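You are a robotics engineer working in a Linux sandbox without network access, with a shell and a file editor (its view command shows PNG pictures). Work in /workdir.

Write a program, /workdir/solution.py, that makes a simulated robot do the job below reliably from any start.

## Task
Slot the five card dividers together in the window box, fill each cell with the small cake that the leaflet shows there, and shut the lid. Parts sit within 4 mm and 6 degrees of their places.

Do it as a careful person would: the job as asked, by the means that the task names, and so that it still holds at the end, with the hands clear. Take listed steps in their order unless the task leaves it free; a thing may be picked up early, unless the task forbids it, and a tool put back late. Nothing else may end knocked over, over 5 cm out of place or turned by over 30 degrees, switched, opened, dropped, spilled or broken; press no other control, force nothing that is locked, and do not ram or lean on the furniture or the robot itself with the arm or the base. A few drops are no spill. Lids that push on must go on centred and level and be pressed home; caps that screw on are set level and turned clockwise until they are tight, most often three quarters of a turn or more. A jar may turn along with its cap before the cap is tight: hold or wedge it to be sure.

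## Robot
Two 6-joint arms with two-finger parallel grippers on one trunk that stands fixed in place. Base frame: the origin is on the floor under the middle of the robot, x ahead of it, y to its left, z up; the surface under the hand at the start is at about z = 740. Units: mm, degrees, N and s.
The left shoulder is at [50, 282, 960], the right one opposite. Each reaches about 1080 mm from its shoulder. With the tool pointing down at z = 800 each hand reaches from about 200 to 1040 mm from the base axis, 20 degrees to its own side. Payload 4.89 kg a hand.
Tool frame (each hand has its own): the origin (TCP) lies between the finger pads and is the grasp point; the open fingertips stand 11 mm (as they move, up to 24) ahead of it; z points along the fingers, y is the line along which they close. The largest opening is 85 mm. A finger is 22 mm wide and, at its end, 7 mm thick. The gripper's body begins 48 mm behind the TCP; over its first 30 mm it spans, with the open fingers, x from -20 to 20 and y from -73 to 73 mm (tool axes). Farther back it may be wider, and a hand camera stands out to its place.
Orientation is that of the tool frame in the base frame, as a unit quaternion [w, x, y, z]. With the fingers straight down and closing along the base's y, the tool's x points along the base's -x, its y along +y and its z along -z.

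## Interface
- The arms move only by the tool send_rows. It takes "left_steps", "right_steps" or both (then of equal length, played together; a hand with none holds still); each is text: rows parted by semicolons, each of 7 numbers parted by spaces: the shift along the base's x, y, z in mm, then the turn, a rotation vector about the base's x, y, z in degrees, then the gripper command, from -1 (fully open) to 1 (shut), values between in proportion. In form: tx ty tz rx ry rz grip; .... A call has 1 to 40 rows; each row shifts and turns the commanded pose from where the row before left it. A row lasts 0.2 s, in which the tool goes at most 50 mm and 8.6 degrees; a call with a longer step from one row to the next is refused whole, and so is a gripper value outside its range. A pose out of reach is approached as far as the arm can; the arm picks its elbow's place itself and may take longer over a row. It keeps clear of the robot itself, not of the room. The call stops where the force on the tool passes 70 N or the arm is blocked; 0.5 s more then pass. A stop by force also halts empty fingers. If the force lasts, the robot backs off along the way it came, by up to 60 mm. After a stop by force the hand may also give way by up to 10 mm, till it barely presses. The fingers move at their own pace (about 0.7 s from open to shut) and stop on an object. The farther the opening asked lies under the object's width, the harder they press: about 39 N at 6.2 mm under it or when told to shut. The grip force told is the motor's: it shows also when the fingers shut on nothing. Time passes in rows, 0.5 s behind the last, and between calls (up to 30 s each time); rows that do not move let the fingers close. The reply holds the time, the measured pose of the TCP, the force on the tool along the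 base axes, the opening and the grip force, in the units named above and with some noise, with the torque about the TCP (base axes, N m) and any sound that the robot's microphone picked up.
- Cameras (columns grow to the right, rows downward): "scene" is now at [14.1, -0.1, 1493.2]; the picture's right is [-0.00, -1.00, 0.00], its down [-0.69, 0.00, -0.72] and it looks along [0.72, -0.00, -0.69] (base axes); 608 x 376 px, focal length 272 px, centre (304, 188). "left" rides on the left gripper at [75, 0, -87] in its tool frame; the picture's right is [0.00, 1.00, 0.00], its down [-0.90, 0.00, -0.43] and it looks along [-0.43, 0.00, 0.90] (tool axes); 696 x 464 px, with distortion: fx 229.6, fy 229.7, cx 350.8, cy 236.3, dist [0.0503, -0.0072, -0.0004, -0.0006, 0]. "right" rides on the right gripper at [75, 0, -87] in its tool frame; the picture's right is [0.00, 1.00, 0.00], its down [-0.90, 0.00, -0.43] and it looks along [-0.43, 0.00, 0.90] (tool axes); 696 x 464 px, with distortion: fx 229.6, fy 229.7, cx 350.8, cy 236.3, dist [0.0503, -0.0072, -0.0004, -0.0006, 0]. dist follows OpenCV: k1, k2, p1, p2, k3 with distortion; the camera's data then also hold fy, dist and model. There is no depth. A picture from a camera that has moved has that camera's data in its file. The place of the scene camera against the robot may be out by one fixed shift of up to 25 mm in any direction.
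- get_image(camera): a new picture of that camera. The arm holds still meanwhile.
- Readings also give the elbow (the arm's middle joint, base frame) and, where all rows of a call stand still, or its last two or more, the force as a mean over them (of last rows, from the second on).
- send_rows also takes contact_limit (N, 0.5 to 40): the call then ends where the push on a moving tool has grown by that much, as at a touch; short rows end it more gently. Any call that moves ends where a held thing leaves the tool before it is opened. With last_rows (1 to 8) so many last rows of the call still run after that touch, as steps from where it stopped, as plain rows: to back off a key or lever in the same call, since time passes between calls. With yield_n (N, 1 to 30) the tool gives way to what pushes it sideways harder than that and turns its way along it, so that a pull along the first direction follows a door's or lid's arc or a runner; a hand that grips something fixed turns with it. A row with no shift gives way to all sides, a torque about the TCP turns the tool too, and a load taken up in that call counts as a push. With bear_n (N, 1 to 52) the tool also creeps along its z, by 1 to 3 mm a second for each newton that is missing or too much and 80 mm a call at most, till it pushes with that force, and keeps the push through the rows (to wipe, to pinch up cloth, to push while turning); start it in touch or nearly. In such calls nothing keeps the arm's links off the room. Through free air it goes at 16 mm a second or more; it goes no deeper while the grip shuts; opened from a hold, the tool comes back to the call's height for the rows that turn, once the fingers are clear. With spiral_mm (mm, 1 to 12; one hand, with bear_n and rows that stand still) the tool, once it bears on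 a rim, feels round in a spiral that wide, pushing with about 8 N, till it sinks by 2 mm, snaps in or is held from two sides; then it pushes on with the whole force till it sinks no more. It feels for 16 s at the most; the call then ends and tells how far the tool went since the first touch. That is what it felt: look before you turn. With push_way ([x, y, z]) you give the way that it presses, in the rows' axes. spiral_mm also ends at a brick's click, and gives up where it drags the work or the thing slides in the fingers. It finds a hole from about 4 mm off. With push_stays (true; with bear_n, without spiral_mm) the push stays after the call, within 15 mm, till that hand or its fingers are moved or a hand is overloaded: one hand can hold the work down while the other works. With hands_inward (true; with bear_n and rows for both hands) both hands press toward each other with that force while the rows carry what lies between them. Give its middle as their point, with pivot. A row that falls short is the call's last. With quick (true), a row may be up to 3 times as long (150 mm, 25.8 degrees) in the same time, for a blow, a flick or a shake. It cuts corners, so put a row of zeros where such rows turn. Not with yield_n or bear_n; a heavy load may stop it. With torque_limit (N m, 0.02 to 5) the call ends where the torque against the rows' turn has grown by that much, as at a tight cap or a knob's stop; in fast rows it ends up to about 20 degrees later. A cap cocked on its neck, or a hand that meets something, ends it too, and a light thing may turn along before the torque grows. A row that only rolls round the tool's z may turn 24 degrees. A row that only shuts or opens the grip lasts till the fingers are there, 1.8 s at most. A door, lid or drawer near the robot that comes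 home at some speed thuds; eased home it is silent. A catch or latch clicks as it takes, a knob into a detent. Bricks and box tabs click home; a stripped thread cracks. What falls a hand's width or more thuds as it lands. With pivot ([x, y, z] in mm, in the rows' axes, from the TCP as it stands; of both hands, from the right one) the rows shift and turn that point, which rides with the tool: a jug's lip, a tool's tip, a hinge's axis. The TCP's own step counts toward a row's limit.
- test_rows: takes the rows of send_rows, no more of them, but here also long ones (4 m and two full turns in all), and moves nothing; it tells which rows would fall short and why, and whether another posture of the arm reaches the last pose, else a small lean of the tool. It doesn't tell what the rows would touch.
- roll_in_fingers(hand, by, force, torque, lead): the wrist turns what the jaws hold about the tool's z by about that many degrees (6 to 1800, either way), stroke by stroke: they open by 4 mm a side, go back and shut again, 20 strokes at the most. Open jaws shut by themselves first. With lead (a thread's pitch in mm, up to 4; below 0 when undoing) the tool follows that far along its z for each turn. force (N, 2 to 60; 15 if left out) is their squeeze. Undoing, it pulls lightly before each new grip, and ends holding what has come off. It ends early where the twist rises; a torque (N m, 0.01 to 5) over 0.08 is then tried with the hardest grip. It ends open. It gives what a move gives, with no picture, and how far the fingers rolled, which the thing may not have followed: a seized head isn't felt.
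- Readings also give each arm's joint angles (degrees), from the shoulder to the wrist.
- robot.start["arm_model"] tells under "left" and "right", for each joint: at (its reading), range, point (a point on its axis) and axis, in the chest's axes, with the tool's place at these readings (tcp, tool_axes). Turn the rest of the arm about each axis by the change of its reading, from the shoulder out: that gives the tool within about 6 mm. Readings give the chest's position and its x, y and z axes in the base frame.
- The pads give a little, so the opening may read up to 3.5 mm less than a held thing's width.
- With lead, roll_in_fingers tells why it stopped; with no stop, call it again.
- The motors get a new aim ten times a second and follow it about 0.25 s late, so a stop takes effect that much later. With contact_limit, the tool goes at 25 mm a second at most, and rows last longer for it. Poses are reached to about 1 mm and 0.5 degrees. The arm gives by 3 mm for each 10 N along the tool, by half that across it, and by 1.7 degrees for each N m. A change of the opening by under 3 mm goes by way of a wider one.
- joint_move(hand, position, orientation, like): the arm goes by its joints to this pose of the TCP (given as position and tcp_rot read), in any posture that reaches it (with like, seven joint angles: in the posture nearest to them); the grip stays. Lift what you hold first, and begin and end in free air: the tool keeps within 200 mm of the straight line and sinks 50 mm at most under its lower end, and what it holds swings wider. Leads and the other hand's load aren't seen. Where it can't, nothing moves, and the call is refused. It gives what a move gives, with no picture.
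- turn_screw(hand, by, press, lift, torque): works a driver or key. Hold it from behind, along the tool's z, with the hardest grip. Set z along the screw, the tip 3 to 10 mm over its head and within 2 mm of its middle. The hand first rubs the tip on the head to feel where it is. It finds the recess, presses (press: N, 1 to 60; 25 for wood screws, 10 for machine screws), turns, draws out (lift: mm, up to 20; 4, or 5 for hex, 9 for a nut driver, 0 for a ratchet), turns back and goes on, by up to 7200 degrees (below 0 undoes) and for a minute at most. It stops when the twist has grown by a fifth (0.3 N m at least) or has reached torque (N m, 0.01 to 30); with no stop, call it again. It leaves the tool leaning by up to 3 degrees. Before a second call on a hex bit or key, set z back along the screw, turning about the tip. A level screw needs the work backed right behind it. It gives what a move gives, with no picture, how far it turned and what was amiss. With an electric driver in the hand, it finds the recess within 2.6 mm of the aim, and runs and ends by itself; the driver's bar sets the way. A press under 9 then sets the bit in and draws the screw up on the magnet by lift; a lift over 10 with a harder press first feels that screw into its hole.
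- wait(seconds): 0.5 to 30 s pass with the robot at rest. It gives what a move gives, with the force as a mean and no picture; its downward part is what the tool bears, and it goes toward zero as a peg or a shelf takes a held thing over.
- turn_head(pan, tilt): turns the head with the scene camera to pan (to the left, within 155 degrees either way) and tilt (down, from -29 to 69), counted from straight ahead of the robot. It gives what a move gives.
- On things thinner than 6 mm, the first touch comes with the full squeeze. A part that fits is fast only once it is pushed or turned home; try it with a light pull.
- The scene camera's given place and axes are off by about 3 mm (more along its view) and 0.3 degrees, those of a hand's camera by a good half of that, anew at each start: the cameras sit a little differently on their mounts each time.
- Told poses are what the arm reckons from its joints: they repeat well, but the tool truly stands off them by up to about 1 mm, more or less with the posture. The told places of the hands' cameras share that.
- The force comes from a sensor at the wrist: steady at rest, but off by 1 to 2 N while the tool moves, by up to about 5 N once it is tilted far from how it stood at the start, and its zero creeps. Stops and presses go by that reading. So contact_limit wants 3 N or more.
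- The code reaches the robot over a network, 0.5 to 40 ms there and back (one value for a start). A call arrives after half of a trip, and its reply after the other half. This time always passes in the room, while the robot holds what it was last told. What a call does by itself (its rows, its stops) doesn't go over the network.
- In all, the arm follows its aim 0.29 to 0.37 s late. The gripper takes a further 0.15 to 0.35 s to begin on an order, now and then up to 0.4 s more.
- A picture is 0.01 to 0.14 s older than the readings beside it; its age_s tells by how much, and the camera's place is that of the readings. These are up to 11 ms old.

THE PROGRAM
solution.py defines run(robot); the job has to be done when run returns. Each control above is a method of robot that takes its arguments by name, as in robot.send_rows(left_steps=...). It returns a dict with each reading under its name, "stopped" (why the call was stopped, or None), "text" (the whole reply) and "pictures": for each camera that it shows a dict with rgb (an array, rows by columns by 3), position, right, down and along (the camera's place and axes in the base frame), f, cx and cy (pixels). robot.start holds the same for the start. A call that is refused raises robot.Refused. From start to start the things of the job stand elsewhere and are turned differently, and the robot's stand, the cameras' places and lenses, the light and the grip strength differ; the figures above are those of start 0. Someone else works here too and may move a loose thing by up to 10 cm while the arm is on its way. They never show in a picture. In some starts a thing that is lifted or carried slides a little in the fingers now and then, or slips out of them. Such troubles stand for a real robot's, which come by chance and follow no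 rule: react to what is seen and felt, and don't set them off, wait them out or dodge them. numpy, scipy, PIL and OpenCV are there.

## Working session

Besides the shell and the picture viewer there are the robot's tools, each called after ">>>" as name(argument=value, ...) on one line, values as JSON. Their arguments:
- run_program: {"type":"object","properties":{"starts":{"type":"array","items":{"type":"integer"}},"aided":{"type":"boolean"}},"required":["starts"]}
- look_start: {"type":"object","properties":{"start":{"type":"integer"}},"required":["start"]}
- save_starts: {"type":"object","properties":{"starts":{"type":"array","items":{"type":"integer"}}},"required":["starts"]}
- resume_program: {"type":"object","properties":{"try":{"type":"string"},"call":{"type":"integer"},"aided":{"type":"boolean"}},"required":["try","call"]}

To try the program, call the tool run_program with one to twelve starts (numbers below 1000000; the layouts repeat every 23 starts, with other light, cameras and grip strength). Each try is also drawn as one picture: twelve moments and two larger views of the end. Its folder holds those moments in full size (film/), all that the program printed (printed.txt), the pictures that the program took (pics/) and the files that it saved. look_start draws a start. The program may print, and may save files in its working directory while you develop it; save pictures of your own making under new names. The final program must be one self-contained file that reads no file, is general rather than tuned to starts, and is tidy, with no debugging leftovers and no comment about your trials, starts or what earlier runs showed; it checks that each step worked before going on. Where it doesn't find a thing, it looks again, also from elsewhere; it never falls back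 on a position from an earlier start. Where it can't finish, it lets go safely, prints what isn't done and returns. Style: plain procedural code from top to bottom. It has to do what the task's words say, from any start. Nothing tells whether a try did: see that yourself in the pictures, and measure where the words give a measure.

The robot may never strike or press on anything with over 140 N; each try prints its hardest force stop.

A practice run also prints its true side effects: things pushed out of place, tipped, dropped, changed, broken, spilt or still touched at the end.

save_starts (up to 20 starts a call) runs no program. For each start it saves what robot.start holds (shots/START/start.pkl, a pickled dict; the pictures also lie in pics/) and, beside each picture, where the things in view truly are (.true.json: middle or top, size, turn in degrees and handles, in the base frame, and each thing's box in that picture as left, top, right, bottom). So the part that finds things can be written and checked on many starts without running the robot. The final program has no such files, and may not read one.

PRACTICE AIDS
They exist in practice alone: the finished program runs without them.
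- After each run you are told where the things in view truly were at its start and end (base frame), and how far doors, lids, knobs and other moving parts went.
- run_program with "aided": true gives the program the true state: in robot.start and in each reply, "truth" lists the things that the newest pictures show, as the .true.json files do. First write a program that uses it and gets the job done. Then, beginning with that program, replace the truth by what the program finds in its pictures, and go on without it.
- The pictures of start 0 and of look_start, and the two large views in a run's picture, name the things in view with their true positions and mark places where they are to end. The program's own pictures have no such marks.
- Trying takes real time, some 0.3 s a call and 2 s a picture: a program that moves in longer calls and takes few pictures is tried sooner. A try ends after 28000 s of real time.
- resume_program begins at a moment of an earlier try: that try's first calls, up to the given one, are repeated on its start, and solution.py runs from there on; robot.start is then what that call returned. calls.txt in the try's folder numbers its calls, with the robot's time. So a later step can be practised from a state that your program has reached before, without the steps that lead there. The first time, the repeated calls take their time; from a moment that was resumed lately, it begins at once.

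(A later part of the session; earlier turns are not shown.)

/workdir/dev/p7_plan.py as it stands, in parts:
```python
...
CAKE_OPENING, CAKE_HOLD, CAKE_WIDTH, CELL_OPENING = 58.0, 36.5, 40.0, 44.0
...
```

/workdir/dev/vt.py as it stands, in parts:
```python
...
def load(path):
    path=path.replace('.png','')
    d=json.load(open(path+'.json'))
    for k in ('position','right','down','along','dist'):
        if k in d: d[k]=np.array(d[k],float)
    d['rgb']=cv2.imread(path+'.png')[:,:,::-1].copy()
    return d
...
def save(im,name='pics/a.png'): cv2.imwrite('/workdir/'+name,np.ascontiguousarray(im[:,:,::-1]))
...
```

```bash
cd /workdir
awk '/lower_cake/,/fill_cell/' runs/015_start55/log.txt | grep -v "fill_cell" | sed 's/stopped in row.*//' | cut -c1-210 | head -50
```

```text
 180   236   lower_cake <steamed [680.8 307.5 771. ] t0 q0.76 hand> left 0
 182   240    fit_frame 1 [ 815.3   -5.9 -110.2] moved [-0.7 -1.   0.3] q0.48 TRUE(windo [816.  -6. 775.] yaw-110 t0) TRUE(long  [816.  -5. 769.] yaw70 t0) TRUE(short [806. -33. 769.] yaw-21 t0)
 182   240    fit_level <steamed [886.2  96.7 833.4] t0 q0.73 hand> moved [-0.2  0.5  0. ] inbox [-120.8   31.1  833.4] TRUE(steam [887.  97. 833.] yaw177 t1)
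 184   245    rows left [883.4  95.3 797.7] F [1.2 0.3 2. ] w 37.6 g 2.8 
 188   248    fit_frame 1 [ 815.3   -5.3 -110.2] moved [-0.   0.6 -0. ] q0.55 TRUE(windo [816.  -5. 775.] yaw-110 t0) TRUE(long  [816.  -5. 769.] yaw70 t0) TRUE(short [806. -33. 769.] yaw-21 t0)
 188   248    fit_level <steamed [887.6  97.6 773.5] t0 q0.75 cell> moved [1.7 1.  0. ] inbox [-121.5   32.2  773.5] TRUE(steam [887.  97. 774.] yaw178 t0)
 195   255   lower_cake <steamed [637.    6.5 771. ] t0 q0.74 hand> left 1
 197   258    fit_frame 1 [ 815.7   -4.6 -110.2] moved [0.4 0.7 0. ] q0.44 TRUE(windo [816.  -5. 775.] yaw-110 t0) TRUE(long  [816.  -5. 769.] yaw70 t0) TRUE(short [826.  23. 769.] yaw-21 t0)
 197   258    fit_level <steamed [827.3 118.8 833.1] t0 q0.71 hand> moved [-0.4  0.4  0. ] inbox [-119.8  -31.6  833.1] TRUE(steam [828. 118. 833.] yaw-16 t1)
 199   262    rows left [826.7 117.6 797.4] F [0.6 0.1 2.2] w 37.2 g 2.3 
 203   266    fit_frame 1 [ 814.3   -4.6 -109.8] moved [-1.4  0.   0.4] q0.57 TRUE(windo [815.  -5. 775.] yaw-110 t0) TRUE(long  [815.  -5. 769.] yaw70 t0) TRUE(short [825.  23. 769.] yaw-20 t2) TRUE(short [805
 203   266    fit_level <steamed [829.4 119.4 773.5] t0 q0.70 cell> moved [3.6 0.5 0. ] inbox [-121.7  -27.8  773.5] TRUE(steam [828. 119. 774.] yaw-16 t0)
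 211   274   lower_cake <sesame [729.6  86.7 771. ] t0 q0.84 hand> left 2
 213   278    fit_frame 1 [ 814.6   -4.9 -110. ] moved [ 0.3 -0.4 -0.2] q0.57 TRUE(windo [815.  -5. 775.] yaw-110 t0) TRUE(long  [815.  -5. 769.] yaw70 t0) TRUE(short [825.  23. 769.] yaw-20 t2) TRUE(short [805
 213   278    fit_level <sesame [862.4  42.3 832.8] t0 q0.87 hand> moved [-1.5  0.7  0. ] inbox [-60.7  28.8 832.8] TRUE(sesam [863.  41. 832.] yaw80 t0)
 215   283    rows left [862.5  40.7 797.4] F [ 0.4 -0.5  1.3] w 37.2 g 1.9 
 219   286    fit_frame 1 [ 814.3   -5.  -109.9] moved [-0.4 -0.1  0. ] q0.61 TRUE(windo [815.  -5. 775.] yaw-110 t0) TRUE(long  [815.  -5. 769.] yaw70 t0) TRUE(short [805. -33. 769.] yaw-20 t0)
 219   286    fit_level <sesame [865.2  42.7 773.5] t0 q0.88 cell> moved [1.3 1.9 0. ] inbox [-62.2  31.6 773.5] TRUE(sesam [864.  42. 774.] yaw80 t0)
 227   295   lower_cake <sesame [ 882.3 -434.3  759. ] t0 q0.85 hand> right 3
 229   300    fit_frame 1 [ 815.2   -3.3 -110.1] moved [ 0.9  1.8 -0.2] q0.52 TRUE(windo [815.  -5. 775.] yaw-110 t0) TRUE(long  [815.  -5. 769.] yaw70 t0) TRUE(short [825.  24. 769.] yaw-21 t0)
 229   300    fit_level <sesame [807.   61.4 833.6] t0 q0.81 hand> moved [ 0.9 -0.8  0. ] inbox [-57.8 -30.  833.6] TRUE(sesam [806.  62. 833.] yaw-115 t0)
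 231   304    rows right [804.5  62.4 797.4] F [-0.3 -0.6  1.4] w 37.6 g 1.9 
 235   308    fit_frame 1 [ 813.9   -2.3 -110.1] moved [-1.3  1.   0.1] q0.55 TRUE(windo [814.  -4. 775.] yaw-110 t0) TRUE(long  [814.  -4. 769.] yaw70 t0) TRUE(short [824.  24. 769.] yaw-19 t3)
 235   308    fit_level <sesame [808.6  66.  773.5] t0 q0.85 cell> moved [3.2 1.3 0. ] inbox [-62.3 -28.4 773.5] TRUE(sesam [806.  64. 774.] yaw-115 t0)
 243   316   lower_cake <coconut [939.8 316.7 771. ] t0 q0.73 hand> left 4
 245   320    fit_frame 1 [ 813.7   -3.6 -109.8] moved [-0.2 -1.3  0.3] q0.55 TRUE(windo [814.  -4. 775.] yaw-110 t0) TRUE(long  [814.  -4. 769.] yaw70 t0) TRUE(short [824.  24. 769.] yaw-19 t3)
 245   320    fit_level <coconut [843.4 -12.8 833.1] t0 q0.81 hand> moved [-0.1  0.7  0. ] inbox [ -1.4  31.1 833.1] TRUE(cocon [843. -13. 834.] yaw-111 t1)
 247   323    rows left [841.  -15.4 796.8] F [0.9 0.2 0.9] w 37.2 g 2.5 
 251   327    fit_frame 1 [ 813.5   -3.5 -109.7] moved [-0.1  0.1  0. ] q0.59 TRUE(windo [814.  -4. 775.] yaw-110 t0) TRUE(long  [814.  -4. 769.] yaw70 t0) TRUE(short [824.  24. 769.] yaw-19 t2)
 251   327    fit_level <coconut [842.9 -14.2 773.5] t0 q0.78 cell> moved [ 0.1 -0.3  0. ] inbox [  0.2  31.2 773.5] TRUE(cocon [843. -14. 774.] yaw-111 t0)
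 291   370   lower_cake <coconut [656.7 -14.2 771. ] t0 q0.61 hand> left 5
 293   373    fit_frame 1 [ 813.4   -3.4 -109.8] moved [-0.8 -0.6  0.1] q0.61 TRUE(windo [814.  -4. 775.] yaw-110 t0) TRUE(long  [814.  -4. 769.] yaw70 t0) TRUE(short [824.  24. 769.] yaw-19 t2)
 293   373    fit_level <coconut [784.5   8.6 832.7] t0 q0.76 hand> moved [0.2 0.5 0. ] inbox [ -1.6 -31.2 832.7] TRUE(cocon [785.   8. 833.] yaw-2 t0)
 295   377    rows left [781.8   5.7 797.2] F [0.5 0.3 0.9] w 36.8 g 0.6 
 299   380    fit_frame 1 [ 811.3   -2.1 -109.9] moved [-2.1  1.3 -0.1] q0.62 TRUE(windo [812.  -3. 775.] yaw-110 t0) TRUE(long  [812.  -4. 769.] yaw70 t0) TRUE(short [822.  25. 769.] yaw-20 t0)
 299   380    fit_level <coconut [782.7   8.5 773.5] t0 q0.71 cell> moved [0.5 0.1 0. ] inbox [ -0.2 -30.5 773.5] TRUE(cocon [782.   8. 774.] yaw-2 t0)
 306   387   lower_cake <chocolate [757.  182.4 771. ] t0 q0.86 hand> left 6
 308   390    fit_frame 1 [ 811.6   -3.  -110.1] moved [ 0.2 -0.8 -0.1] q0.56 TRUE(windo [812.  -3. 775.] yaw-110 t0) TRUE(long  [812.  -4. 769.] yaw70 t0) TRUE(short [822.  25. 769.] yaw-20 t0)
 308   390    fit_level <chocolate [820.6 -68.3 833.7] t0 q0.85 hand> moved [-0.   1.8  0. ] inbox [ 58.2  30.9 833.7] TRUE(choco [822. -70. 834.] yaw-168 t0)
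 310   394    rows left [818.  -70.9 797.2] F [0.6 0.4 0.5] w 37.6 g 2.2 
 314   398    fit_frame 1 [ 811.4   -2.7 -110.1] moved [-0.1  0.3 -0. ] q0.61 TRUE(windo [812.  -3. 775.] yaw-110 t0) TRUE(long  [811.  -3. 769.] yaw70 t2) TRUE(short [822.  25. 769.] yaw-20 t0)
 314   398    fit_level <chocolate [821.4 -69.6 773.5] t0 q0.85 cell> moved [1.4 0.1 0. ] inbox [ 59.4  32.3 773.5] TRUE(choco [821. -70. 774.] yaw-167 t0)
 321   404   lower_cake <chocolate [672.3 203.6 771. ] t0 q0.86 hand> left 7
 323   407    fit_frame 1 [ 811.3   -2.  -110. ] moved [-0.2  0.7  0.1] q0.61 TRUE(windo [812.  -3. 775.] yaw-110 t0) TRUE(long  [811.  -3. 769.] yaw70 t2) TRUE(short [822.  25. 769.] yaw-20 t0)
 323   407    fit_level <chocolate [761.1 -46.4 833.1] t0 q0.80 hand> moved [-0.2  2.1  0. ] inbox [ 58.9 -32.  833.1] TRUE(choco [762. -48. 833.] yaw-78 t0)
 325   411    rows left [759.3 -49.  798.4] F [0.5 0.5 0. ] w 37.2 g 2.1 STOP 
 329   415    fit_frame 1 [ 809.7   -1.2 -110.6] moved [-1.6  0.8 -0.6] q0.61 TRUE(windo [810.  -2. 775.] yaw-111 t0) TRUE(long  [810.  -3. 769.] yaw70 t0) TRUE(short [820.  26. 769.] yaw-20 t0)
 329   415    fit_level <chocolate [761.2 -46.8 773.5] t0 q0.83 cell> moved [ 1.6 -0.4  0. ] inbox [ 59.8 -29.4 773.5] TRUE(choco [761. -47. 774.] yaw-77 t0)
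 337   423   lower_cake <yam [ 917.3 -269.9  771. ] t0 q0.83 hand> right 8
 339   429    fit_frame 1 [ 809.3   -0.1 -110.8] moved [-0.4  1.1 -0.2] q0.52 TRUE(windo [810.  -2. 775.] yaw-111 t0) TRUE(long  [810.  -3. 769.] yaw70 t0) TRUE(short [820.  26. 769.] yaw-20 t0)
```

```bash
cd /workdir && cat dev/p4_see.py dev/p5_find.py; sed -n 40,210p dev/p6_cakes.py
```

```text
# ---------------------------------------------------------------- pictures

def project(view, points):
    """Pixels (column, row) of points; what lies behind the camera or far outside its view goes to (-99, -99)."""
    local = (np.asarray(points, float) - view["place"]) @ view["axes"]
    depth = np.maximum(local[..., 2], 1e-3)
    x, y = local[..., 0] / depth, local[..., 1] / depth
    square = np.minimum(x * x + y * y, 4.0)
    k1, k2, p1, p2, k3 = view["dist"]
    gain = 1.0 + square * (k1 + square * (k2 + square * k3))
    bent = np.stack([x * gain + 2 * p1 * x * y + p2 * (square + 2 * x * x),
                     y * gain + 2 * p2 * x * y + p1 * (square + 2 * y * y)], -1)
    return np.where(square[..., None] < 4.0, bent * view["focal"] + view["centre"], -99.0)


def sample(image, pixels):
    """The image's values between its pixels; zero outside it."""
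    flat = np.asarray(pixels, np.float32).reshape(-1, 2)
    grid = np.resize(flat, (len(flat) // 1000 + 1, min(len(flat), 1000), 2))
    values = cv2.remap(image, grid, None, cv2.INTER_LINEAR)
    return values.reshape(-1, *image.shape[2:])[:len(flat)].reshape(*np.shape(pixels)[:-1], *image.shape[2:])


def rays(view, pixels):
    """Unit directions from the camera through these pixels."""
    (fx, fy), (cx, cy) = view["focal"], view["centre"]
    lens = np.array([[fx, 0, cx], [0, fy, cy], [0, 0, 1.0]])
    flat = cv2.undistortPoints(np.reshape(pixels, (-1, 1, 2)).astype(float), lens, view["dist"])[:, 0]
    directions = np.column_stack([flat, np.ones(len(flat))]) @ view["axes"].T
    return directions / np.linalg.norm(directions, axis=1, keepdims=True)


def outline(view, points):
    """A mask of the convex body with these corners."""
    mask = np.zeros(view["rgb"].shape[:2], np.uint8)
    pixels = project(view, points).reshape(-1, 2)
    pixels = pixels[pixels[:, 0] != -99.0]
    if len(pixels) > 2:
        cv2.fillConvexPoly(mask, cv2.convexHull(np.round(pixels).astype(np.int32)), 1)
    return mask > 0


def make_view(hand, shot, tool, width):
    """A hand camera's picture with its geometry, and a mask of what the gripper leaves free."""
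    place, axes = tool
    view = {"hand": hand, "rgb": np.asarray(shot["rgb"], np.float32), "tool": tool, "told": np.array(shot["position"]),
            "place": np.array(shot["position"]) + axes @ state["mount"][hand], "dist": np.array(shot["dist"], float),
            "axes": np.array([shot["right"], shot["down"], shot["along"]]).T,
            "focal": np.array([shot["f"], shot["fy"]]), "centre": np.array([shot["cx"], shot["cy"]]) - 0.5}
    tip, hidden = tip_lead(width), np.zeros(view["rgb"].shape[:2], bool)
    for side in (-1, 1):
        pad = combinations((-13, 13), side * np.array([width / 2 - 1, width / 2 + 10]), (tip + 1, tip - 40))
        link = combinations((-16, 16), side * np.array([width / 2, width / 2 + 20]), (tip - 30, tip - 45))
        root = combinations((-20, 20), side * np.array([10.0, 76.0]), (-58, -66))
        hidden |= outline(view, place + pad @ axes.T) | outline(view, place + np.vstack([link, root]) @ axes.T)
    hidden[378:] = True
    view["free"] = (~hidden).astype(np.float32)
    view["grey"] = cv2.GaussianBlur(view["rgb"].mean(2) / 170.0, (0, 0), 0.6)
    return view


def edge(start, end, bright, spacing=2.0):
    """Pairs of points along a straight edge: on its bright side and on its dark side."""
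    start, end = np.asarray(start, float), np.asarray(end, float)
    points = np.linspace(start, end, max(2, int(np.linalg.norm(end - start) / spacing)))
    return np.stack([points + bright, points - bright], 1)


def contrast(view, pairs, level=0.2):
    """For each pair of points, how much brighter the first is, levelling off toward 1; 0 where they are hidden."""
    pixels = project(view, pairs)
    grey = sample(view["grey"], pixels)
    step = grey[..., 0] - grey[..., 1]
    return step / (abs(step) + level) * (sample(view["free"], pixels).min(-1) > 0.99)


def climb(score, start, steps, rounds=2, precision=0.02):
    """The nearest peak of a function, found with a simplex whose first steps are given."""
    start, steps = np.asarray(start, float), np.asarray(steps, float)
    best = np.zeros(len(start))
    for size in 0.4 ** np.arange(rounds):
        simplex = best + size * np.vstack([np.zeros(len(start)), np.eye(len(start))])
        best = optimize.minimize(lambda x: -score(start + x * steps), best, method="Nelder-Mead",
                                 options={"initial_simplex": simplex, "xatol": precision, "fatol": 1.0}).x
    return start + best * steps


def calibrate_camera(hand, views):
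    """Finds where the camera truly sits, from the edges of the open finger pads, and what white looks like to it."""
    near, far, tip, root, pairs = 9.5, -10.5, 10.3, -24.9, []
    for side in (-1, 1):
        face, rubber, back = side * 42.5, side * 45.3, side * 50.5
        pairs += [edge((near, rubber, tip - 2), (near, rubber, root + 2), (0, side * 0.45, 0), 1.5),
                  edge((near, rubber + side, root), (near, back - side, root), (0, 0, 0.6), 0.4),
                  edge((near, back, tip - 22), (near, back, root + 2), (0, -side * 0.45, 0), 1.5),
                  edge((near, face + side, tip), (near, back - side, tip), (0, 0, 0.8), 0.4),
                  edge((near - 2, face, tip), (far + 3, face, tip), (0, -side * 0.5, 0), 1.5),
                  edge((far, face, tip - 4), (far, face, root + 4), (0, -side * 0.6, 0), 1.5)]
    view = dict(views[0], grey=np.max([view["grey"] for view in views], 0), free=np.ones_like(views[0]["free"]))
    place, axes = view["tool"]
    pads = place + np.vstack(pairs) @ axes.T

    def score(shift):
        return contrast(dict(view, place=view["told"] + axes @ shift), pads).mean()

    shifts = combinations(np.arange(-5, 6), np.arange(-5, 6), np.arange(-6, 7, 2))
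    state["mount"][hand] = climb(score, max(shifts, key=score), [0.7] * 3, 3)
    table, seen = combinations(np.arange(640, 1100, 10), np.arange(-500, 500, 10), [TABLE_Z]), []
    for view in views:
        view["place"] = view["told"] + view["tool"][1] @ state["mount"][hand]
        pixels = project(view, table)
        seen.append(sample(view["rgb"], pixels)[sample(view["free"], pixels) > 0.99])
    seen = np.vstack(seen)
    seen = seen[seen.sum(1) > np.percentile(seen.sum(1), 30)]
    blueness = seen[:, 2] / (seen[:, 0] + 1.0)
    state["white"][hand] = np.median(seen[abs(blueness / np.percentile(blueness, 75) - 1.0) < 0.2], 0)


def ramp(values, zero, one):
    return np.clip((values - zero) / (one - zero), 0.0, 1.0)


def colour(view, name):
    """For each pixel, how well it has the colour of a kind of cake, of the lid, the board, the cards or white."""
    if "tones" not in view:
        logs = np.log((cv2.GaussianBlur(view["rgb"], (0, 0), 0.6) + 6.0) / (state["white"][view["hand"]] + 6.0))
        view["tones"] = np.float32([logs[..., 0] - logs[..., 1], logs[..., 2] - logs[..., 1], logs.mean(2)])
    if name not in view:
        red, blue, light = view["tones"]
        rules = {
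            "steamed": ((red, 0.15, 0.3), (red - blue, 0.06, 0.16), (blue - 0.4 * light, 0.02, 0.14),
                        (blue, -0.08, 0.02), (light + 2.2 * red, -0.25, 0.0)),
            "sesame": ((-blue - 1.6 * red, 0.06, 0.15), (blue, -0.24, -0.38), (red, 0.07, 0.14)),
            "coconut": ((red, -0.04, -0.18), (blue, -0.12, -0.3)),
            "chocolate": ((light, -0.6, -0.85), (red, 0.1, 0.17), (blue + 0.9 * red, 0.03, 0.12),
                          (blue, 0.16, 0.08), (light + 2.2 * red, 0.0, -0.2)),
            "yam": ((blue, 0.12, 0.3), (blue - red, -0.08, 0.04), (red, 0.04, 0.12)),
            "lid": ((red, -0.02, -0.1), (blue, 0.03, 0.12), (light, -0.25, -0.45)),
            "board": ((blue, -0.15, -0.23), (red, 0.08, 0.15), (-blue - 1.6 * red, 0.15, 0.06)),
            "card": ((blue + 0.9 * red, 0.1, 0.03), (red, 0.1, 0.17), (light, -0.7, -0.95)),
            "white": ((abs(red), 0.14, 0.08), (abs(blue + 0.04), 0.18, 0.1), (light, -0.95, -0.7))}
        view[name] = np.min([ramp(*rule) for rule in rules[name]], 0) * view["free"]
    return view[name]


def share(views, name, points):
    """How much of a colour the views show at these points, as a mean over those that see them."""
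    total, count = 0.0, 0.3
    for view in views:
        pixels = project(view, points)
        total, count = total + sample(colour(view, name), pixels), count + sample(view["free"], pixels)
    return total / count


# ---------------------------------------------------------------- finding the board, the box and the cards

def raster(height, pitch):
    """Points of a level grid over the table."""
    x, y = np.meshgrid(np.arange(560.0, 1150.0, pitch), np.arange(-640.0, 640.0, pitch), indexing="ij")
    return np.stack([x, y, np.full_like(x, height)], -1)


def mean_grey(views, points):
    """The brightness at these points as a mean over the views that see them, the nearer ones counting more."""
    total, count = 0.0, 1e-6
    for view in views:
        pixels = project(view, points)
        weight = sample(view["free"], pixels) * (300.0 / np.linalg.norm(points - view["place"], axis=-1)) ** 3
        total, count = total + weight * sample(view["grey"], pixels), count + weight
    return np.float32(total / count)


def best_place(probes, yaws, pitch):
    """The level frame in which the probes (a map over the raster, points of the frame) add up to the most."""
    margin, best = int(260 / pitch), (-1e9, None)
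    padded = [np.pad(np.float32(values), margin) for values, _ in probes]
    rows, columns = probes[0][0].shape
    for yaw in yaws:
        total = np.zeros((rows, columns), np.float32)
        for values, (_, points) in zip(padded, probes):
            for row, column, _ in np.round(to_world((0, 0, yaw), points) / pitch).astype(int) + margin:
                total += values[row:row + rows, column:column + columns] / len(points)
        if total.max() > best[0]:
            best = (total.max(), np.array([*raster(0, pitch).reshape(-1, 3)[total.argmax(), :2], yaw]))
    return best[1]


def find_board(views):
    """The wooden board's frame and half sizes, or None."""
    points = raster(BOARD_Z, 3.0)
    labels, count = ndimage.label(ndimage.binary_opening(share(views, "board", points) > 0.55, iterations=2))
    outer = set(np.concatenate([labels[0], labels[-1], labels[:, 0], labels[:, -1]]))
    parts = [label for label in range(1, count + 1) if label not in outer and (labels == label).sum() > 150]
    if not parts:
        return None
    middle, size, yaw = cv2.minAreaRect(np.float32(points[np.isin(labels, parts)][:, :2]))
    quarters = round(yaw / 90.0)
    return np.array([*middle, yaw - 90.0 * quarters]), np.array(size[::-1] if quarters % 2 else size) / 2 + 1.0


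def rim_pairs():
    """Both edges of the bright top of each wall of the box."""
    pairs = []
    for side in (-1, 1):
        for depth, inward in ((0.0, -1.2), (WALL, 1.2)):
            x, y = side * (BOX_X - depth), side * (BOX_Y - depth)
            pairs += [edge((8 - BOX_X, y, RIM_Z), (BOX_X - 8, y, RIM_Z), (0, side * inward, 0), 6.0),
                      edge((x, 8 - BOX_Y, RIM_Z), (x, BOX_Y - 8, RIM_Z), (side * inward, 0, 0), 3.0)]
    return np.vstack(pairs)


def fit_frame(views, pairs, guess, spread, turn):
    """The level frame near the guess in which the edges show best, and how well they show (0 to 1)."""
    def scores(frames):
        points = np.array([to_world(frame, pairs) for frame in frames])
        far = np.linalg.norm(np.subtract(frames, guess)[:, :2], axis=1) / spread
        return np.mean([contrast(view, points).mean(1) for view in views], 0) - 0.015 * far ** 2

    frame = np.array(guess, float)
    steps = np.arange(-spread, spread + 0.1, 1.0)
    turns = np.arange(-turn, turn + 0.01, 0.5)
    for _ in range(2):
        across = [frame + [*(step * heading(frame[2] + 90)[:2]), change] for step in steps for change in turns]
        frame = across[np.argmax(scores(across))]
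        along = [frame + step * heading(frame[2]) for step in steps]
        frame = along[np.argmax(scores(along))]
        steps, turns = np.arange(-2.0, 2.1, 1.0), np.array([-0.4, 0.0, 0.4])
    frame = climb(lambda frame: scores([frame])[0], frame, (0.7, 0.7, 0.25), 2, 0.05)
    seen = np.mean([sample(view["free"], project(view, to_world(frame, pairs[:, 0]))).mean() for view in views])
    return frame, scores([frame])[0] / max(seen, 0.3)


def facing(views, point, distance):
    """The views that show this point from no farther than that over the table."""
    return [view for view in views if np.hypot(*(view["place"][:2] - point[:2])) < distance
            and sample(view["free"], project(view, [point]))[0] > 0.5]


def find_box(views):
    """The box's frame, from its dark lid frame and then from its rim, or None."""
    lengthwise, probes = np.linspace(-145, 145, 15), []
    for bar in (lid_point(lengthwise, 6.0, 0.0, state["lid"]), lid_point(lengthwise, 126.0, -5.0, state["lid"])):
        probes.append((share(views, "lid", raster(bar[0, 2], 3.0)), bar))
    for along in (40.0, 70.0, 100.0):
        ends = lid_point([-BOX_X, BOX_X], along, -4.0, state["lid"])
        probes.append((0.3 * share(views, "lid", raster(ends[0, 2], 3.0)), ends))
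    probes.append((share(views, "white", raster(RIM_Z, 3.0)), combinations(np.linspace(-140, 140, 5), (-50, 0, 50), [0])))
    guess = best_place(probes, np.arange(-180.0, 180.0, 2.5), 3.0)
    near = facing(views, np.array([*guess[:2], RIM_Z]), 330.0)
    box, quality = fit_frame(near, rim_pairs(), guess, 12.0, 4.0) if near else (None, 0.0)
    return box if quality > 0.1 else None


def card_pairs(length, top, ends=True):
    """Both edges of an upright card's bright top, and the ends of its dark face."""
    pairs = []
    for side in (-1, 1):
        y = side * CARD_THICK / 2
        pairs.append(edge((3 - length / 2, y, top), (length / 2 - 3, y, top), (0, -side * 1.2, 0), length / 30))
        if ends:
            x = side * length / 2
            pairs.append(edge((x, 0, top - 2), (x, 0, top - 20), (side * 1.3, 0, 0), 1.0))
    return np.vstack(pairs)


def find_cards(views):
    """The five dividers in their rack, the long one first, or none."""
    top = BOARD_Z + CARD_HEIGHT
    places = [(0.0, 0.0, LONG_CARD)] + [(-75.0, -38.0 * count, SHORT_CARD) for count in range(1, 5)]
    grey = mean_grey(views, raster(top, 1.5))
    ridges = np.clip((grey - cv2.GaussianBlur(grey, (0, 0), 2.0)) * 15.0, -0.6, 0.6)
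    lines = np.vstack([combinations(np.arange(5 - length / 2, length / 2, 10) + x, [y], [0]) for x, y, length in places])
    faces = share(views, "card", raster(top - 8, 1.5))
    yaws = [state["board"][2] + quarter + change for quarter in (0, 90, 180, -90) for change in (-0.7, 0.0, 0.7)]
    rack, cards = best_place([(ridges + 0.5 * faces, lines)], yaws, 1.5), []
    near = facing(views, to_world(rack, (-75.0, -76.0, top)), 400.0)
    if not near:
        return []
    rack, quality = fit_frame(near, np.vstack([card_pairs(length, top) + [x, y, 0] for x, y, length in places]),
                              rack, 14.0, 1.0)
    for (x, y, length), slot in zip(places, (0.0, *SLOTS)):
        frame = np.array([*to_world(rack, (x, y, 0))[:2], rack[2]])
        cards.append({"frame": frame, "length": length, "slot": slot, "where": "rack"})
    return cards if quality > 0.05 else []


# ---------------------------------------------------------------- reading the leaflet

PRINTED = {"steamed": (0.16, 0.12, -0.06), "sesame": (0.17, -0.37, -0.09), "coconut": (-0.06, 0.0, 0.1),
           "chocolate": (0.04, 0.05, -0.56), "yam": (0.06, 0.26, -0.16)}  # red and blue against green, and light


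def leaflet_panels(view):
    """The dark four-cornered pictures that the view shows at the back of the table, upright and squared up."""
    y, z = np.meshgrid(np.arange(560.0, -560.0, -1.5), np.arange(960.0, 640.0, -1.5))
    picture = sample(view["rgb"], project(view, np.stack([1175.0 + 0.35 * (z - TABLE_Z), y, z], -1)))
    grey, panels = cv2.GaussianBlur(picture.mean(2), (0, 0), 1.0), []
    dark = ndimage.binary_fill_holes(grey < 0.66 * ndimage.grey_closing(grey, 71))
    dark = ndimage.binary_opening(dark, np.ones((13, 13)))
    for contour in cv2.findContours(np.uint8(dark), cv2.RETR_EXTERNAL, cv2.CHAIN_APPROX_NONE)[0]:
        contour = np.float32(contour[:, 0])
        corners = contour[np.argmax(contour @ np.array([(-1, -1), (1, -1), (1, 1), (-1, 1)]).T, 0)]
        if max(1500.0, 0.85 * cv2.contourArea(contour)) < cv2.contourArea(corners) < 9000.0:
            warp = cv2.getPerspectiveTransform(corners, np.float32([(0, 0), (155, 0), (155, 68), (0, 68)]))
            panels.append(cv2.warpPerspective(picture, warp, (155, 68)))
    return panels


def read_panel(panel):
    """The kind of cake in each cell of a picture of the packed box (hinge at the top), and how badly they match."""
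    logs = np.log(panel + 6.0) - np.log(np.median(panel, (0, 1)) + 6.0)
    tones = np.stack([logs[..., 0] - logs[..., 1], logs[..., 2] - logs[..., 1], logs.mean(2)], -1)
    cells = np.array([tones[row - 7:row + 8, column - 7:column + 8].mean((0, 1))
                      for column in range(17, 155, 31) for row in (17, 51)])
    misses = np.linalg.norm((cells[:, None] - np.array([PRINTED[kind] for kind in KINDS])) * (1.5, 1, 0.7), axis=-1)
    kinds = [KINDS[index] for index in misses.argmin(1)]
    return kinds, misses.min(1).mean() if all(kinds.count(kind) == 2 for kind in KINDS) else 1e3
    return blocks


def patch_of(view, kind, middle, blocks):
    """The view's surroundings of a cake, drawn square to the line of sight: where its colour is, and what counts."""
    distance = np.linalg.norm(middle - view["place"])
    axes = cross_axes((middle - view["place"]) / distance)
    steps = (np.arange(PATCH) - PATCH / 2) * PATCH_PITCH
    points = middle + steps[None, :, None] * axes[0] + steps[:, None, None] * axes[1]
    pixels = project(view, points)
    weight = sample(view["free"] * (1.0 - colour(view, "lid")), pixels)
    for centre, turn, half in blocks:
        if np.linalg.norm(np.maximum(abs((middle - centre) @ turn) - half, 0)) < 130.0:
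            start, way = (view["place"] - centre) @ turn, (points - view["place"]) @ turn + 1e-6
            low, high = (-half - start) / way, (half - start) / way
            enters, leaves = np.minimum(low, high).max(-1), np.maximum(low, high).min(-1)
            weight[(enters < leaves) & (enters < 1.0 - 5.0 / distance)] = 0.0
    weight *= (200.0 / max(distance, 130.0)) ** 2
    seen = weight * sample(colour(view, kind), pixels) * (steps[None, :] ** 2 + steps[:, None] ** 2 < 36.0 ** 2)
    return {"place": view["place"], "axes": axes, "scale": distance / PATCH_PITCH, "weight": weight, "seen": seen,
            "total": seen.sum()}


def overlap(patches, kind, middle, axis):
    """How well a cake that stands so covers its colour in the patches (0 to 1)."""
    shape = np.array(SHAPES[kind])
    heights = shape[:, 0] - CAKE_HEIGHT / 2
    rings = middle + heights[:, None, None] * axis + shape[:, 1, None, None] * (RING @ cross_axes(axis))
    both, either = 0.0, 150.0
    for patch in patches:
        local = (rings - patch["place"]) @ patch["axes"].T
        pixels = np.int32((local[..., :2] / local[..., 2:] * patch["scale"] + PATCH / 2) * 16)
        drawn = np.zeros((PATCH, PATCH), np.float32)
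        level = (patch["place"] - middle) @ axis
        for index in np.argsort(-abs((heights[1:] + heights[:-1]) / 2 - level)):
            hull = cv2.convexHull(pixels[index:index + 2].reshape(-1, 2))
            cv2.fillConvexPoly(drawn, hull, shape[index + 1, 2], cv2.LINE_8, 4)
        common = np.vdot(drawn, patch["seen"])
        both, either = both + common, either + np.vdot(drawn, patch["weight"]) + patch["total"] - common
    return both / either


def nearest_views(views, point, count):
    shown = facing(views, point, 450.0)
    return sorted(shown, key=lambda view: np.linalg.norm(view["place"] - point))[:count]


def fit_colour(views, cake, search):
    """The place and axis near the cake's that explain its colour best; with search, it may lie in any way."""
    blocks, kind = screens(cake["middle"]), cake["kind"]
    patches = [patch_of(view, kind, cake["middle"], blocks) for view in views]

    def score(values):
        return overlap(patches, kind, values[:3], leaned(values[3:]))

    way = cake["axis"][:2] / max(np.linalg.norm(cake["axis"][:2]), 1e-6)
    starts = [np.array([*cake["middle"], *(tilt_of(cake) * way)])]
    best = climb(score, starts[0], (4, 4, 4, 12, 12), 2, 0.05)
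    if search and (score(best) < 0.8 or np.linalg.norm(best[3:]) > 35.0):
        for tilt in (76.0, 137.0):
            for way in RING[::3, :2]:
                lean = tilt * way
                place = climb(lambda place: score(np.array([*place, TABLE_Z + 21, *lean])),
                              cake["middle"][:2] - 9.0 * leaned(lean)[:2], (5, 5), 1, 0.3)
                starts.append(np.array([*place, TABLE_Z + 21, *lean]))
        starts = sorted(starts[1:], key=score)[-2:]
        best = max([best] + [climb(score, start, (3, 3, 3, 12, 12), 2, 0.05) for start in starts], key=score)
    return dict(cake, middle=best[:3], axis=leaned(best[3:]), quality=score(best))


def fit_level(views, cake, spread=0.0):
    """The level shift of the cake, searched so far round, that explains its colour best."""
    blocks, kind = screens(cake["middle"]), cake["kind"]
    patches = [patch_of(view, kind, cake["middle"], blocks) for view in views]

    def score(shift):
        return overlap(patches, kind, cake["middle"] + np.append(shift, 0.0), cake["axis"])

    shift = climb(score, max(np.vstack([(0.0, 0.0), spread * RING[::4, :2]]), key=score), (2.5, 2.5), 2, 0.05)
    return dict(cake, middle=cake["middle"] + np.append(shift, 0.0), quality=score(shift))


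def fit_cup(views, middle):
    """A cake that stands on its head, from the bright round bottom of its cup."""
    top = UP * CAKE_HEIGHT / 2
    pairs = np.stack([15.6 * RING, 18.4 * RING], 1) + top

    def steps(place):
        return np.mean([contrast(view, np.append(place, middle[2]) + pairs, 0.1) for view in views], 0)

    def score(place):
        return steps(place).mean()

    shifts = combinations(np.arange(-6, 7, 1.5), np.arange(-6, 7, 1.5), [0])[:, :2]
    middle = np.append(climb(score, max(middle[:2] + shifts, key=score), (1, 1), 1, 0.05), middle[2])
    white = share(views, "white", middle + top + 11.0 * RING).mean()
    return {"kind": None, "middle": middle, "axis": -UP, "where": "table",
            "quality": np.sort(steps(middle[:2]))[:16].mean() * white}


def ground(point):
    """The height of the board or the table under a point."""
    return BOARD_Z if np.all(abs(to_frame(state["board"], point)[:2]) < state["board_half"]) else TABLE_Z


def peaks(values, points, least, apart):
    """The raster points at which the values peak, the highest first."""
    tops = np.argwhere((values == ndimage.maximum_filter(values, 9)) & (values > least))
    found = []
    for row, column in sorted(tops, key=lambda top: -values[tuple(top)]):
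        if all(np.linalg.norm(points[row, column] - other) > apart for other in found):
            found.append(points[row, column])
    return found


def disc(radius, pitch, size):
    steps = np.arange(-size, size + 1) * pitch
    return np.float32(steps[:, None] ** 2 + steps[None, :] ** 2 <= radius ** 2)


def in_box(point, margin=0.0):
    return "box" in state and np.all(abs(to_frame(state["box"], point)[:2]) < (BOX_X + margin, BOX_Y + margin))


def on_table(views, point, near=None):
    """Whether the views show table or board round this point, and it is not in the box nor far from near."""
    if near is not None and np.linalg.norm((point - near)[:2]) > 75.0:
        return False
    ring = np.append(point[:2], TABLE_Z + 6) + 40.0 * RING
    plain = share(views, "white", ring) + share(views, "board", ring) + share(views, "card", ring)
    return plain.mean() > 0.6 and not in_box(point, 8.0) and len(facing(views, point, 450.0)) > 0


def apart_from(point, cakes):
    return all(np.linalg.norm(point[:2] - cake["middle"][:2]) > 33.0 for cake in cakes)


def find_cups(views, cakes, near):
    """Cakes that stand on their heads, away from the given ones."""
    inner, outer = disc(15.0, 1.5, 16) - disc(9.0, 1.5, 16), disc(23.0, 1.5, 16) - disc(19.0, 1.5, 16)
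    quarter = np.pad(np.ones((17, 17), np.float32), (0, 16))
    kernel, cups = quarter * (inner / (inner * quarter).sum() - outer / (outer * quarter).sum()), []
    for base in (TABLE_Z, BOARD_Z):
        points = raster(base + CAKE_HEIGHT, 1.5)
        grey = mean_grey(views, points)
        rise = np.min([cv2.filter2D(grey, -1, np.rot90(kernel, count).copy()) for count in range(4)], 0)
        spots = [point for point in peaks(rise * (share(views, "white", points) > 0.7), points, 0.02, 20.0)
                 if ground(point) == base and apart_from(point, cakes) and on_table(views, point, near)]
        cups += [fit_cup(nearest_views(views, point, 4), point - UP * CAKE_HEIGHT / 2) for point in spots[:8]]
    return [cup for cup in cups if cup["quality"] > 0.27]


def find_cakes(views, near=None):
    """The cakes that these views show outside the box: all of them, or those near a point."""
    fits, points, kernel = [], raster(TABLE_Z + 32.0, 3.0), disc(18.0, 3.0, 6)
    for kind in KINDS:
        cover = cv2.filter2D(share(views, kind, points), -1, kernel / kernel.sum())
        cover -= ndimage.grey_opening(cover, 21)
        for point in [point for point in peaks(cover, points, 0.07, 36.0) if on_table(views, point, near)][:4]:
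            guess = {"kind": kind, "middle": np.append(point[:2], ground(point) + 19.0), "axis": UP, "where": "table"}
            fits.append(fit_colour(nearest_views(views, guess["middle"], 4), guess, True))
    fits = [cake for cake in fits if cake["quality"] > 0.52 and tilt_of(cake) < 158.0
            and TABLE_Z + 10 < cake["middle"][2] < BOARD_Z + 30 and on_table(views, cake["middle"])]
    cakes = []
    for cake in sorted(fits + find_cups(views, fits, near), key=lambda cake: -cake["quality"]):
        if apart_from(cake["middle"], cakes):
            cakes.append(cake)
    return cakes
```

```bash
cd /workdir && ls runs/015_start55 runs/015_start55/film | head -40; ls runs/015_start55/pics | head -5; du -sh runs; df -h /workdir | tail -1; tail -5 runs/015_start55/printed.txt | cut -c1-600; cat dev/off.py
```

```text
runs/015_start55:
calls.txt
data.pkl
film
film.png
log.txt
pics
printed.txt
solution.py

runs/015_start55/film:
00_0s.png
01_29s.png
02_61s.png
03_100s.png
04_127s.png
05_158s.png
06_200s.png
07_251s.png
08_316s.png
09_440s.png
10_550s.png
11_677s.png
000_left.json
000_left.png
000_right.json
000_right.png
000_scene.json
432M	runs
/dev/vda        252G  1.9G   80G   3% /
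Trouble: the left hand was stopped: stopped in row 2 (left hand): the held thing left the tool; the commanded pose is now the measured one
Trouble: the cake has slid in the fingers
# offline harness: loads the parts and recorded runs
import sys,glob,pickle,time
sys.path.insert(0,'/workdir/dev')
import vt
from vt import save,stack
exec(''.join(open(p).read() for p in sorted(glob.glob('/workdir/dev/p[0-9]*.py'))))
np.set_printoptions(suppress=True, precision=2, linewidth=200)
RUNS=['010_start5','010_start15','010_start17']+['013_start%d'%i for i in (23,24,29,30,37,43,45)]
def fresh():
    state.clear(); state.update(white={},mount={h:np.zeros(3) for h in SIDE},lid=LID_OPEN,load={h:None for h in SIDE})
def load_run(run):
    D=vt.records(run); T={}
    for d in D:
        for t in d['truth'] or []: T.setdefault((t['name'],tuple(np.round(np.array(t['centre'])/3))),t)
    return D,list(T.values())
def view_of(d): return make_view(d['hand'],d['cam'],d['meas'],d['width'])
def tbox(T):
    b=[t for t in T if t['name']=='window box'][0]; return np.array([*b['centre'][:2],b['yaw']])
def tcakes(T): return [t for t in T if t['name'].split()[0] in KINDS]
def u8(x): return np.clip(x,0,255).astype(np.uint8)

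def prepared(run):
    fresh(); D,T=load_run(run); S=[]
    for h in SIDE:
        vs=[view_of(d) for d in D if d['hand']==h and d['tag']=='survey']; calibrate_camera(h,vs); S+=vs
    return D,T,S
PAL={'steamed':(255,0,160),'sesame':(255,190,0),'coconut':(0,220,0),'chocolate':(255,0,0),'yam':(150,0,255),'lid':(0,90,255),'board':(70,60,30),'card':(0,170,170),'white':(90,90,90)}
def classes(v): return u8(sum(colour(v,k)[...,None]*np.array(c) for k,c in PAL.items()))

def restore(run,n):
    """state and view at picture call n of a logged run"""
    D=vt.records(run); d=[d for d in D if d['n']==n][0]
    state.clear(); state.update(pickle.loads(d['state'])); return d,view_of(d)
def overlay(v,pts,col=(255,0,0),im=None,k=2):
    im=cv2.resize(u8(v['rgb']),None,fx=k,fy=k,interpolation=cv2.INTER_CUBIC) if im is None else im
    for p in project(v,np.reshape(pts,(-1,3))): cv2.circle(im,(int((p[0]+.5)*k),int((p[1]+.5)*k)),0,col,-1)
    return im
```

View /workdir/runs/015_start55/film.png

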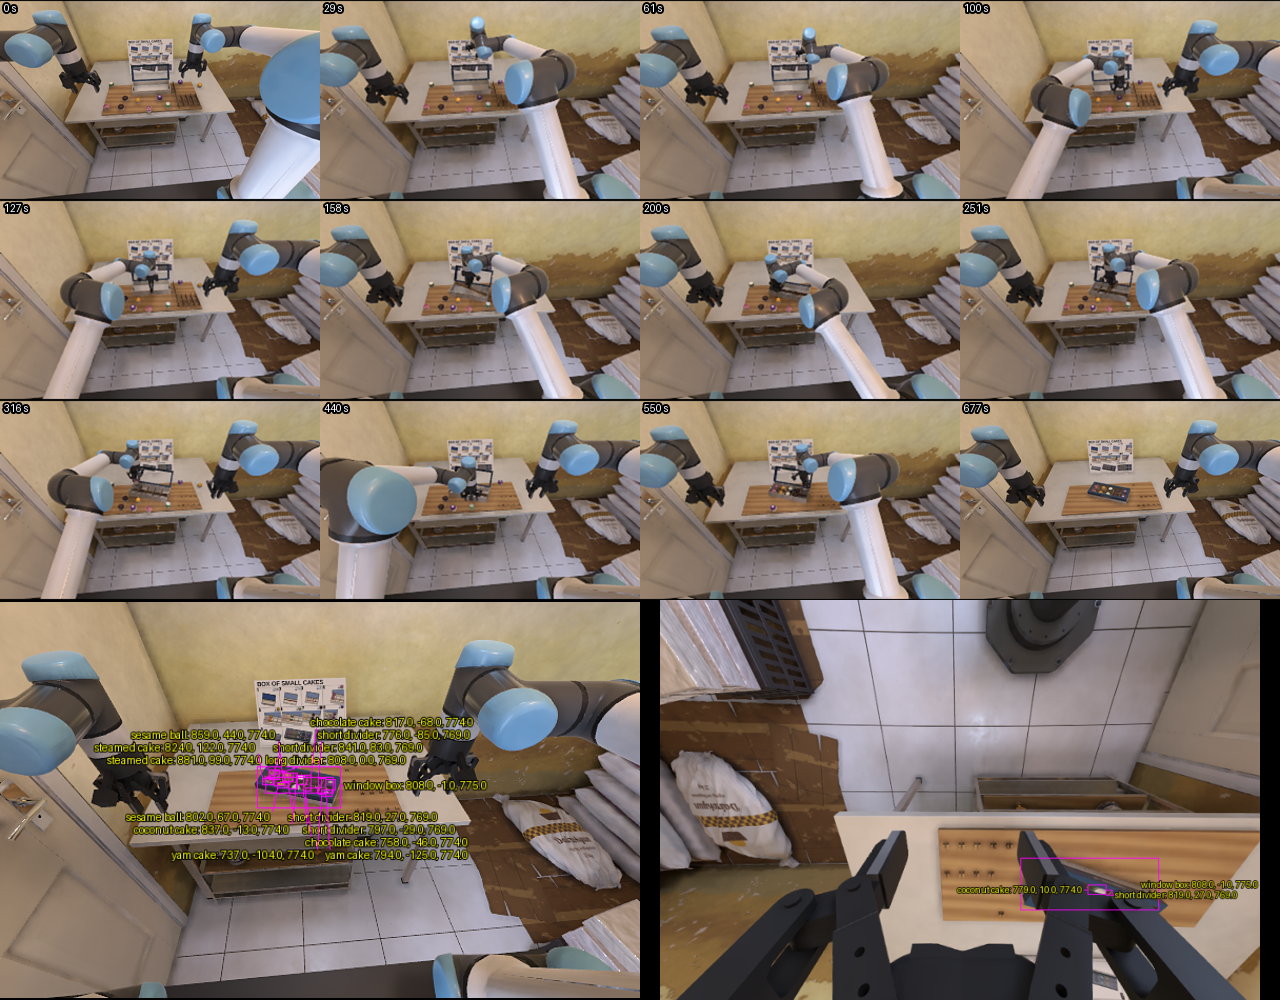

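```bash
cd /workdir && python3 -c "
from PIL import Image
a=Image.open('runs/019_start55/film.png').crop((0,600,1280,1000)); b=Image.open('runs/022_start9/film.png').crop((0,600,1280,1000))
im=Image.new('RGB',(1280,1200)); im.paste(a.crop((100,40,540,260)).resize((1200,600),Image.LANCZOS),(0,0)); im.paste(b.crop((100,40,540,260)).resize((1200,600),Image.LANCZOS),(0,600)); im.save('pics/a.png')"; python3 -c "
import json,glob
d=json.load(open(glob.glob('/workdir/shots/9/pics/*scene.true.json')[0])); print([k for k in d]); print(set(k for t in d['things'] for k in t))"
```

```text
['time_s', 'things']
{'tilt', 'yaw', 'name', 'box', 'size', 'foot_top_z', 'centre'}
```

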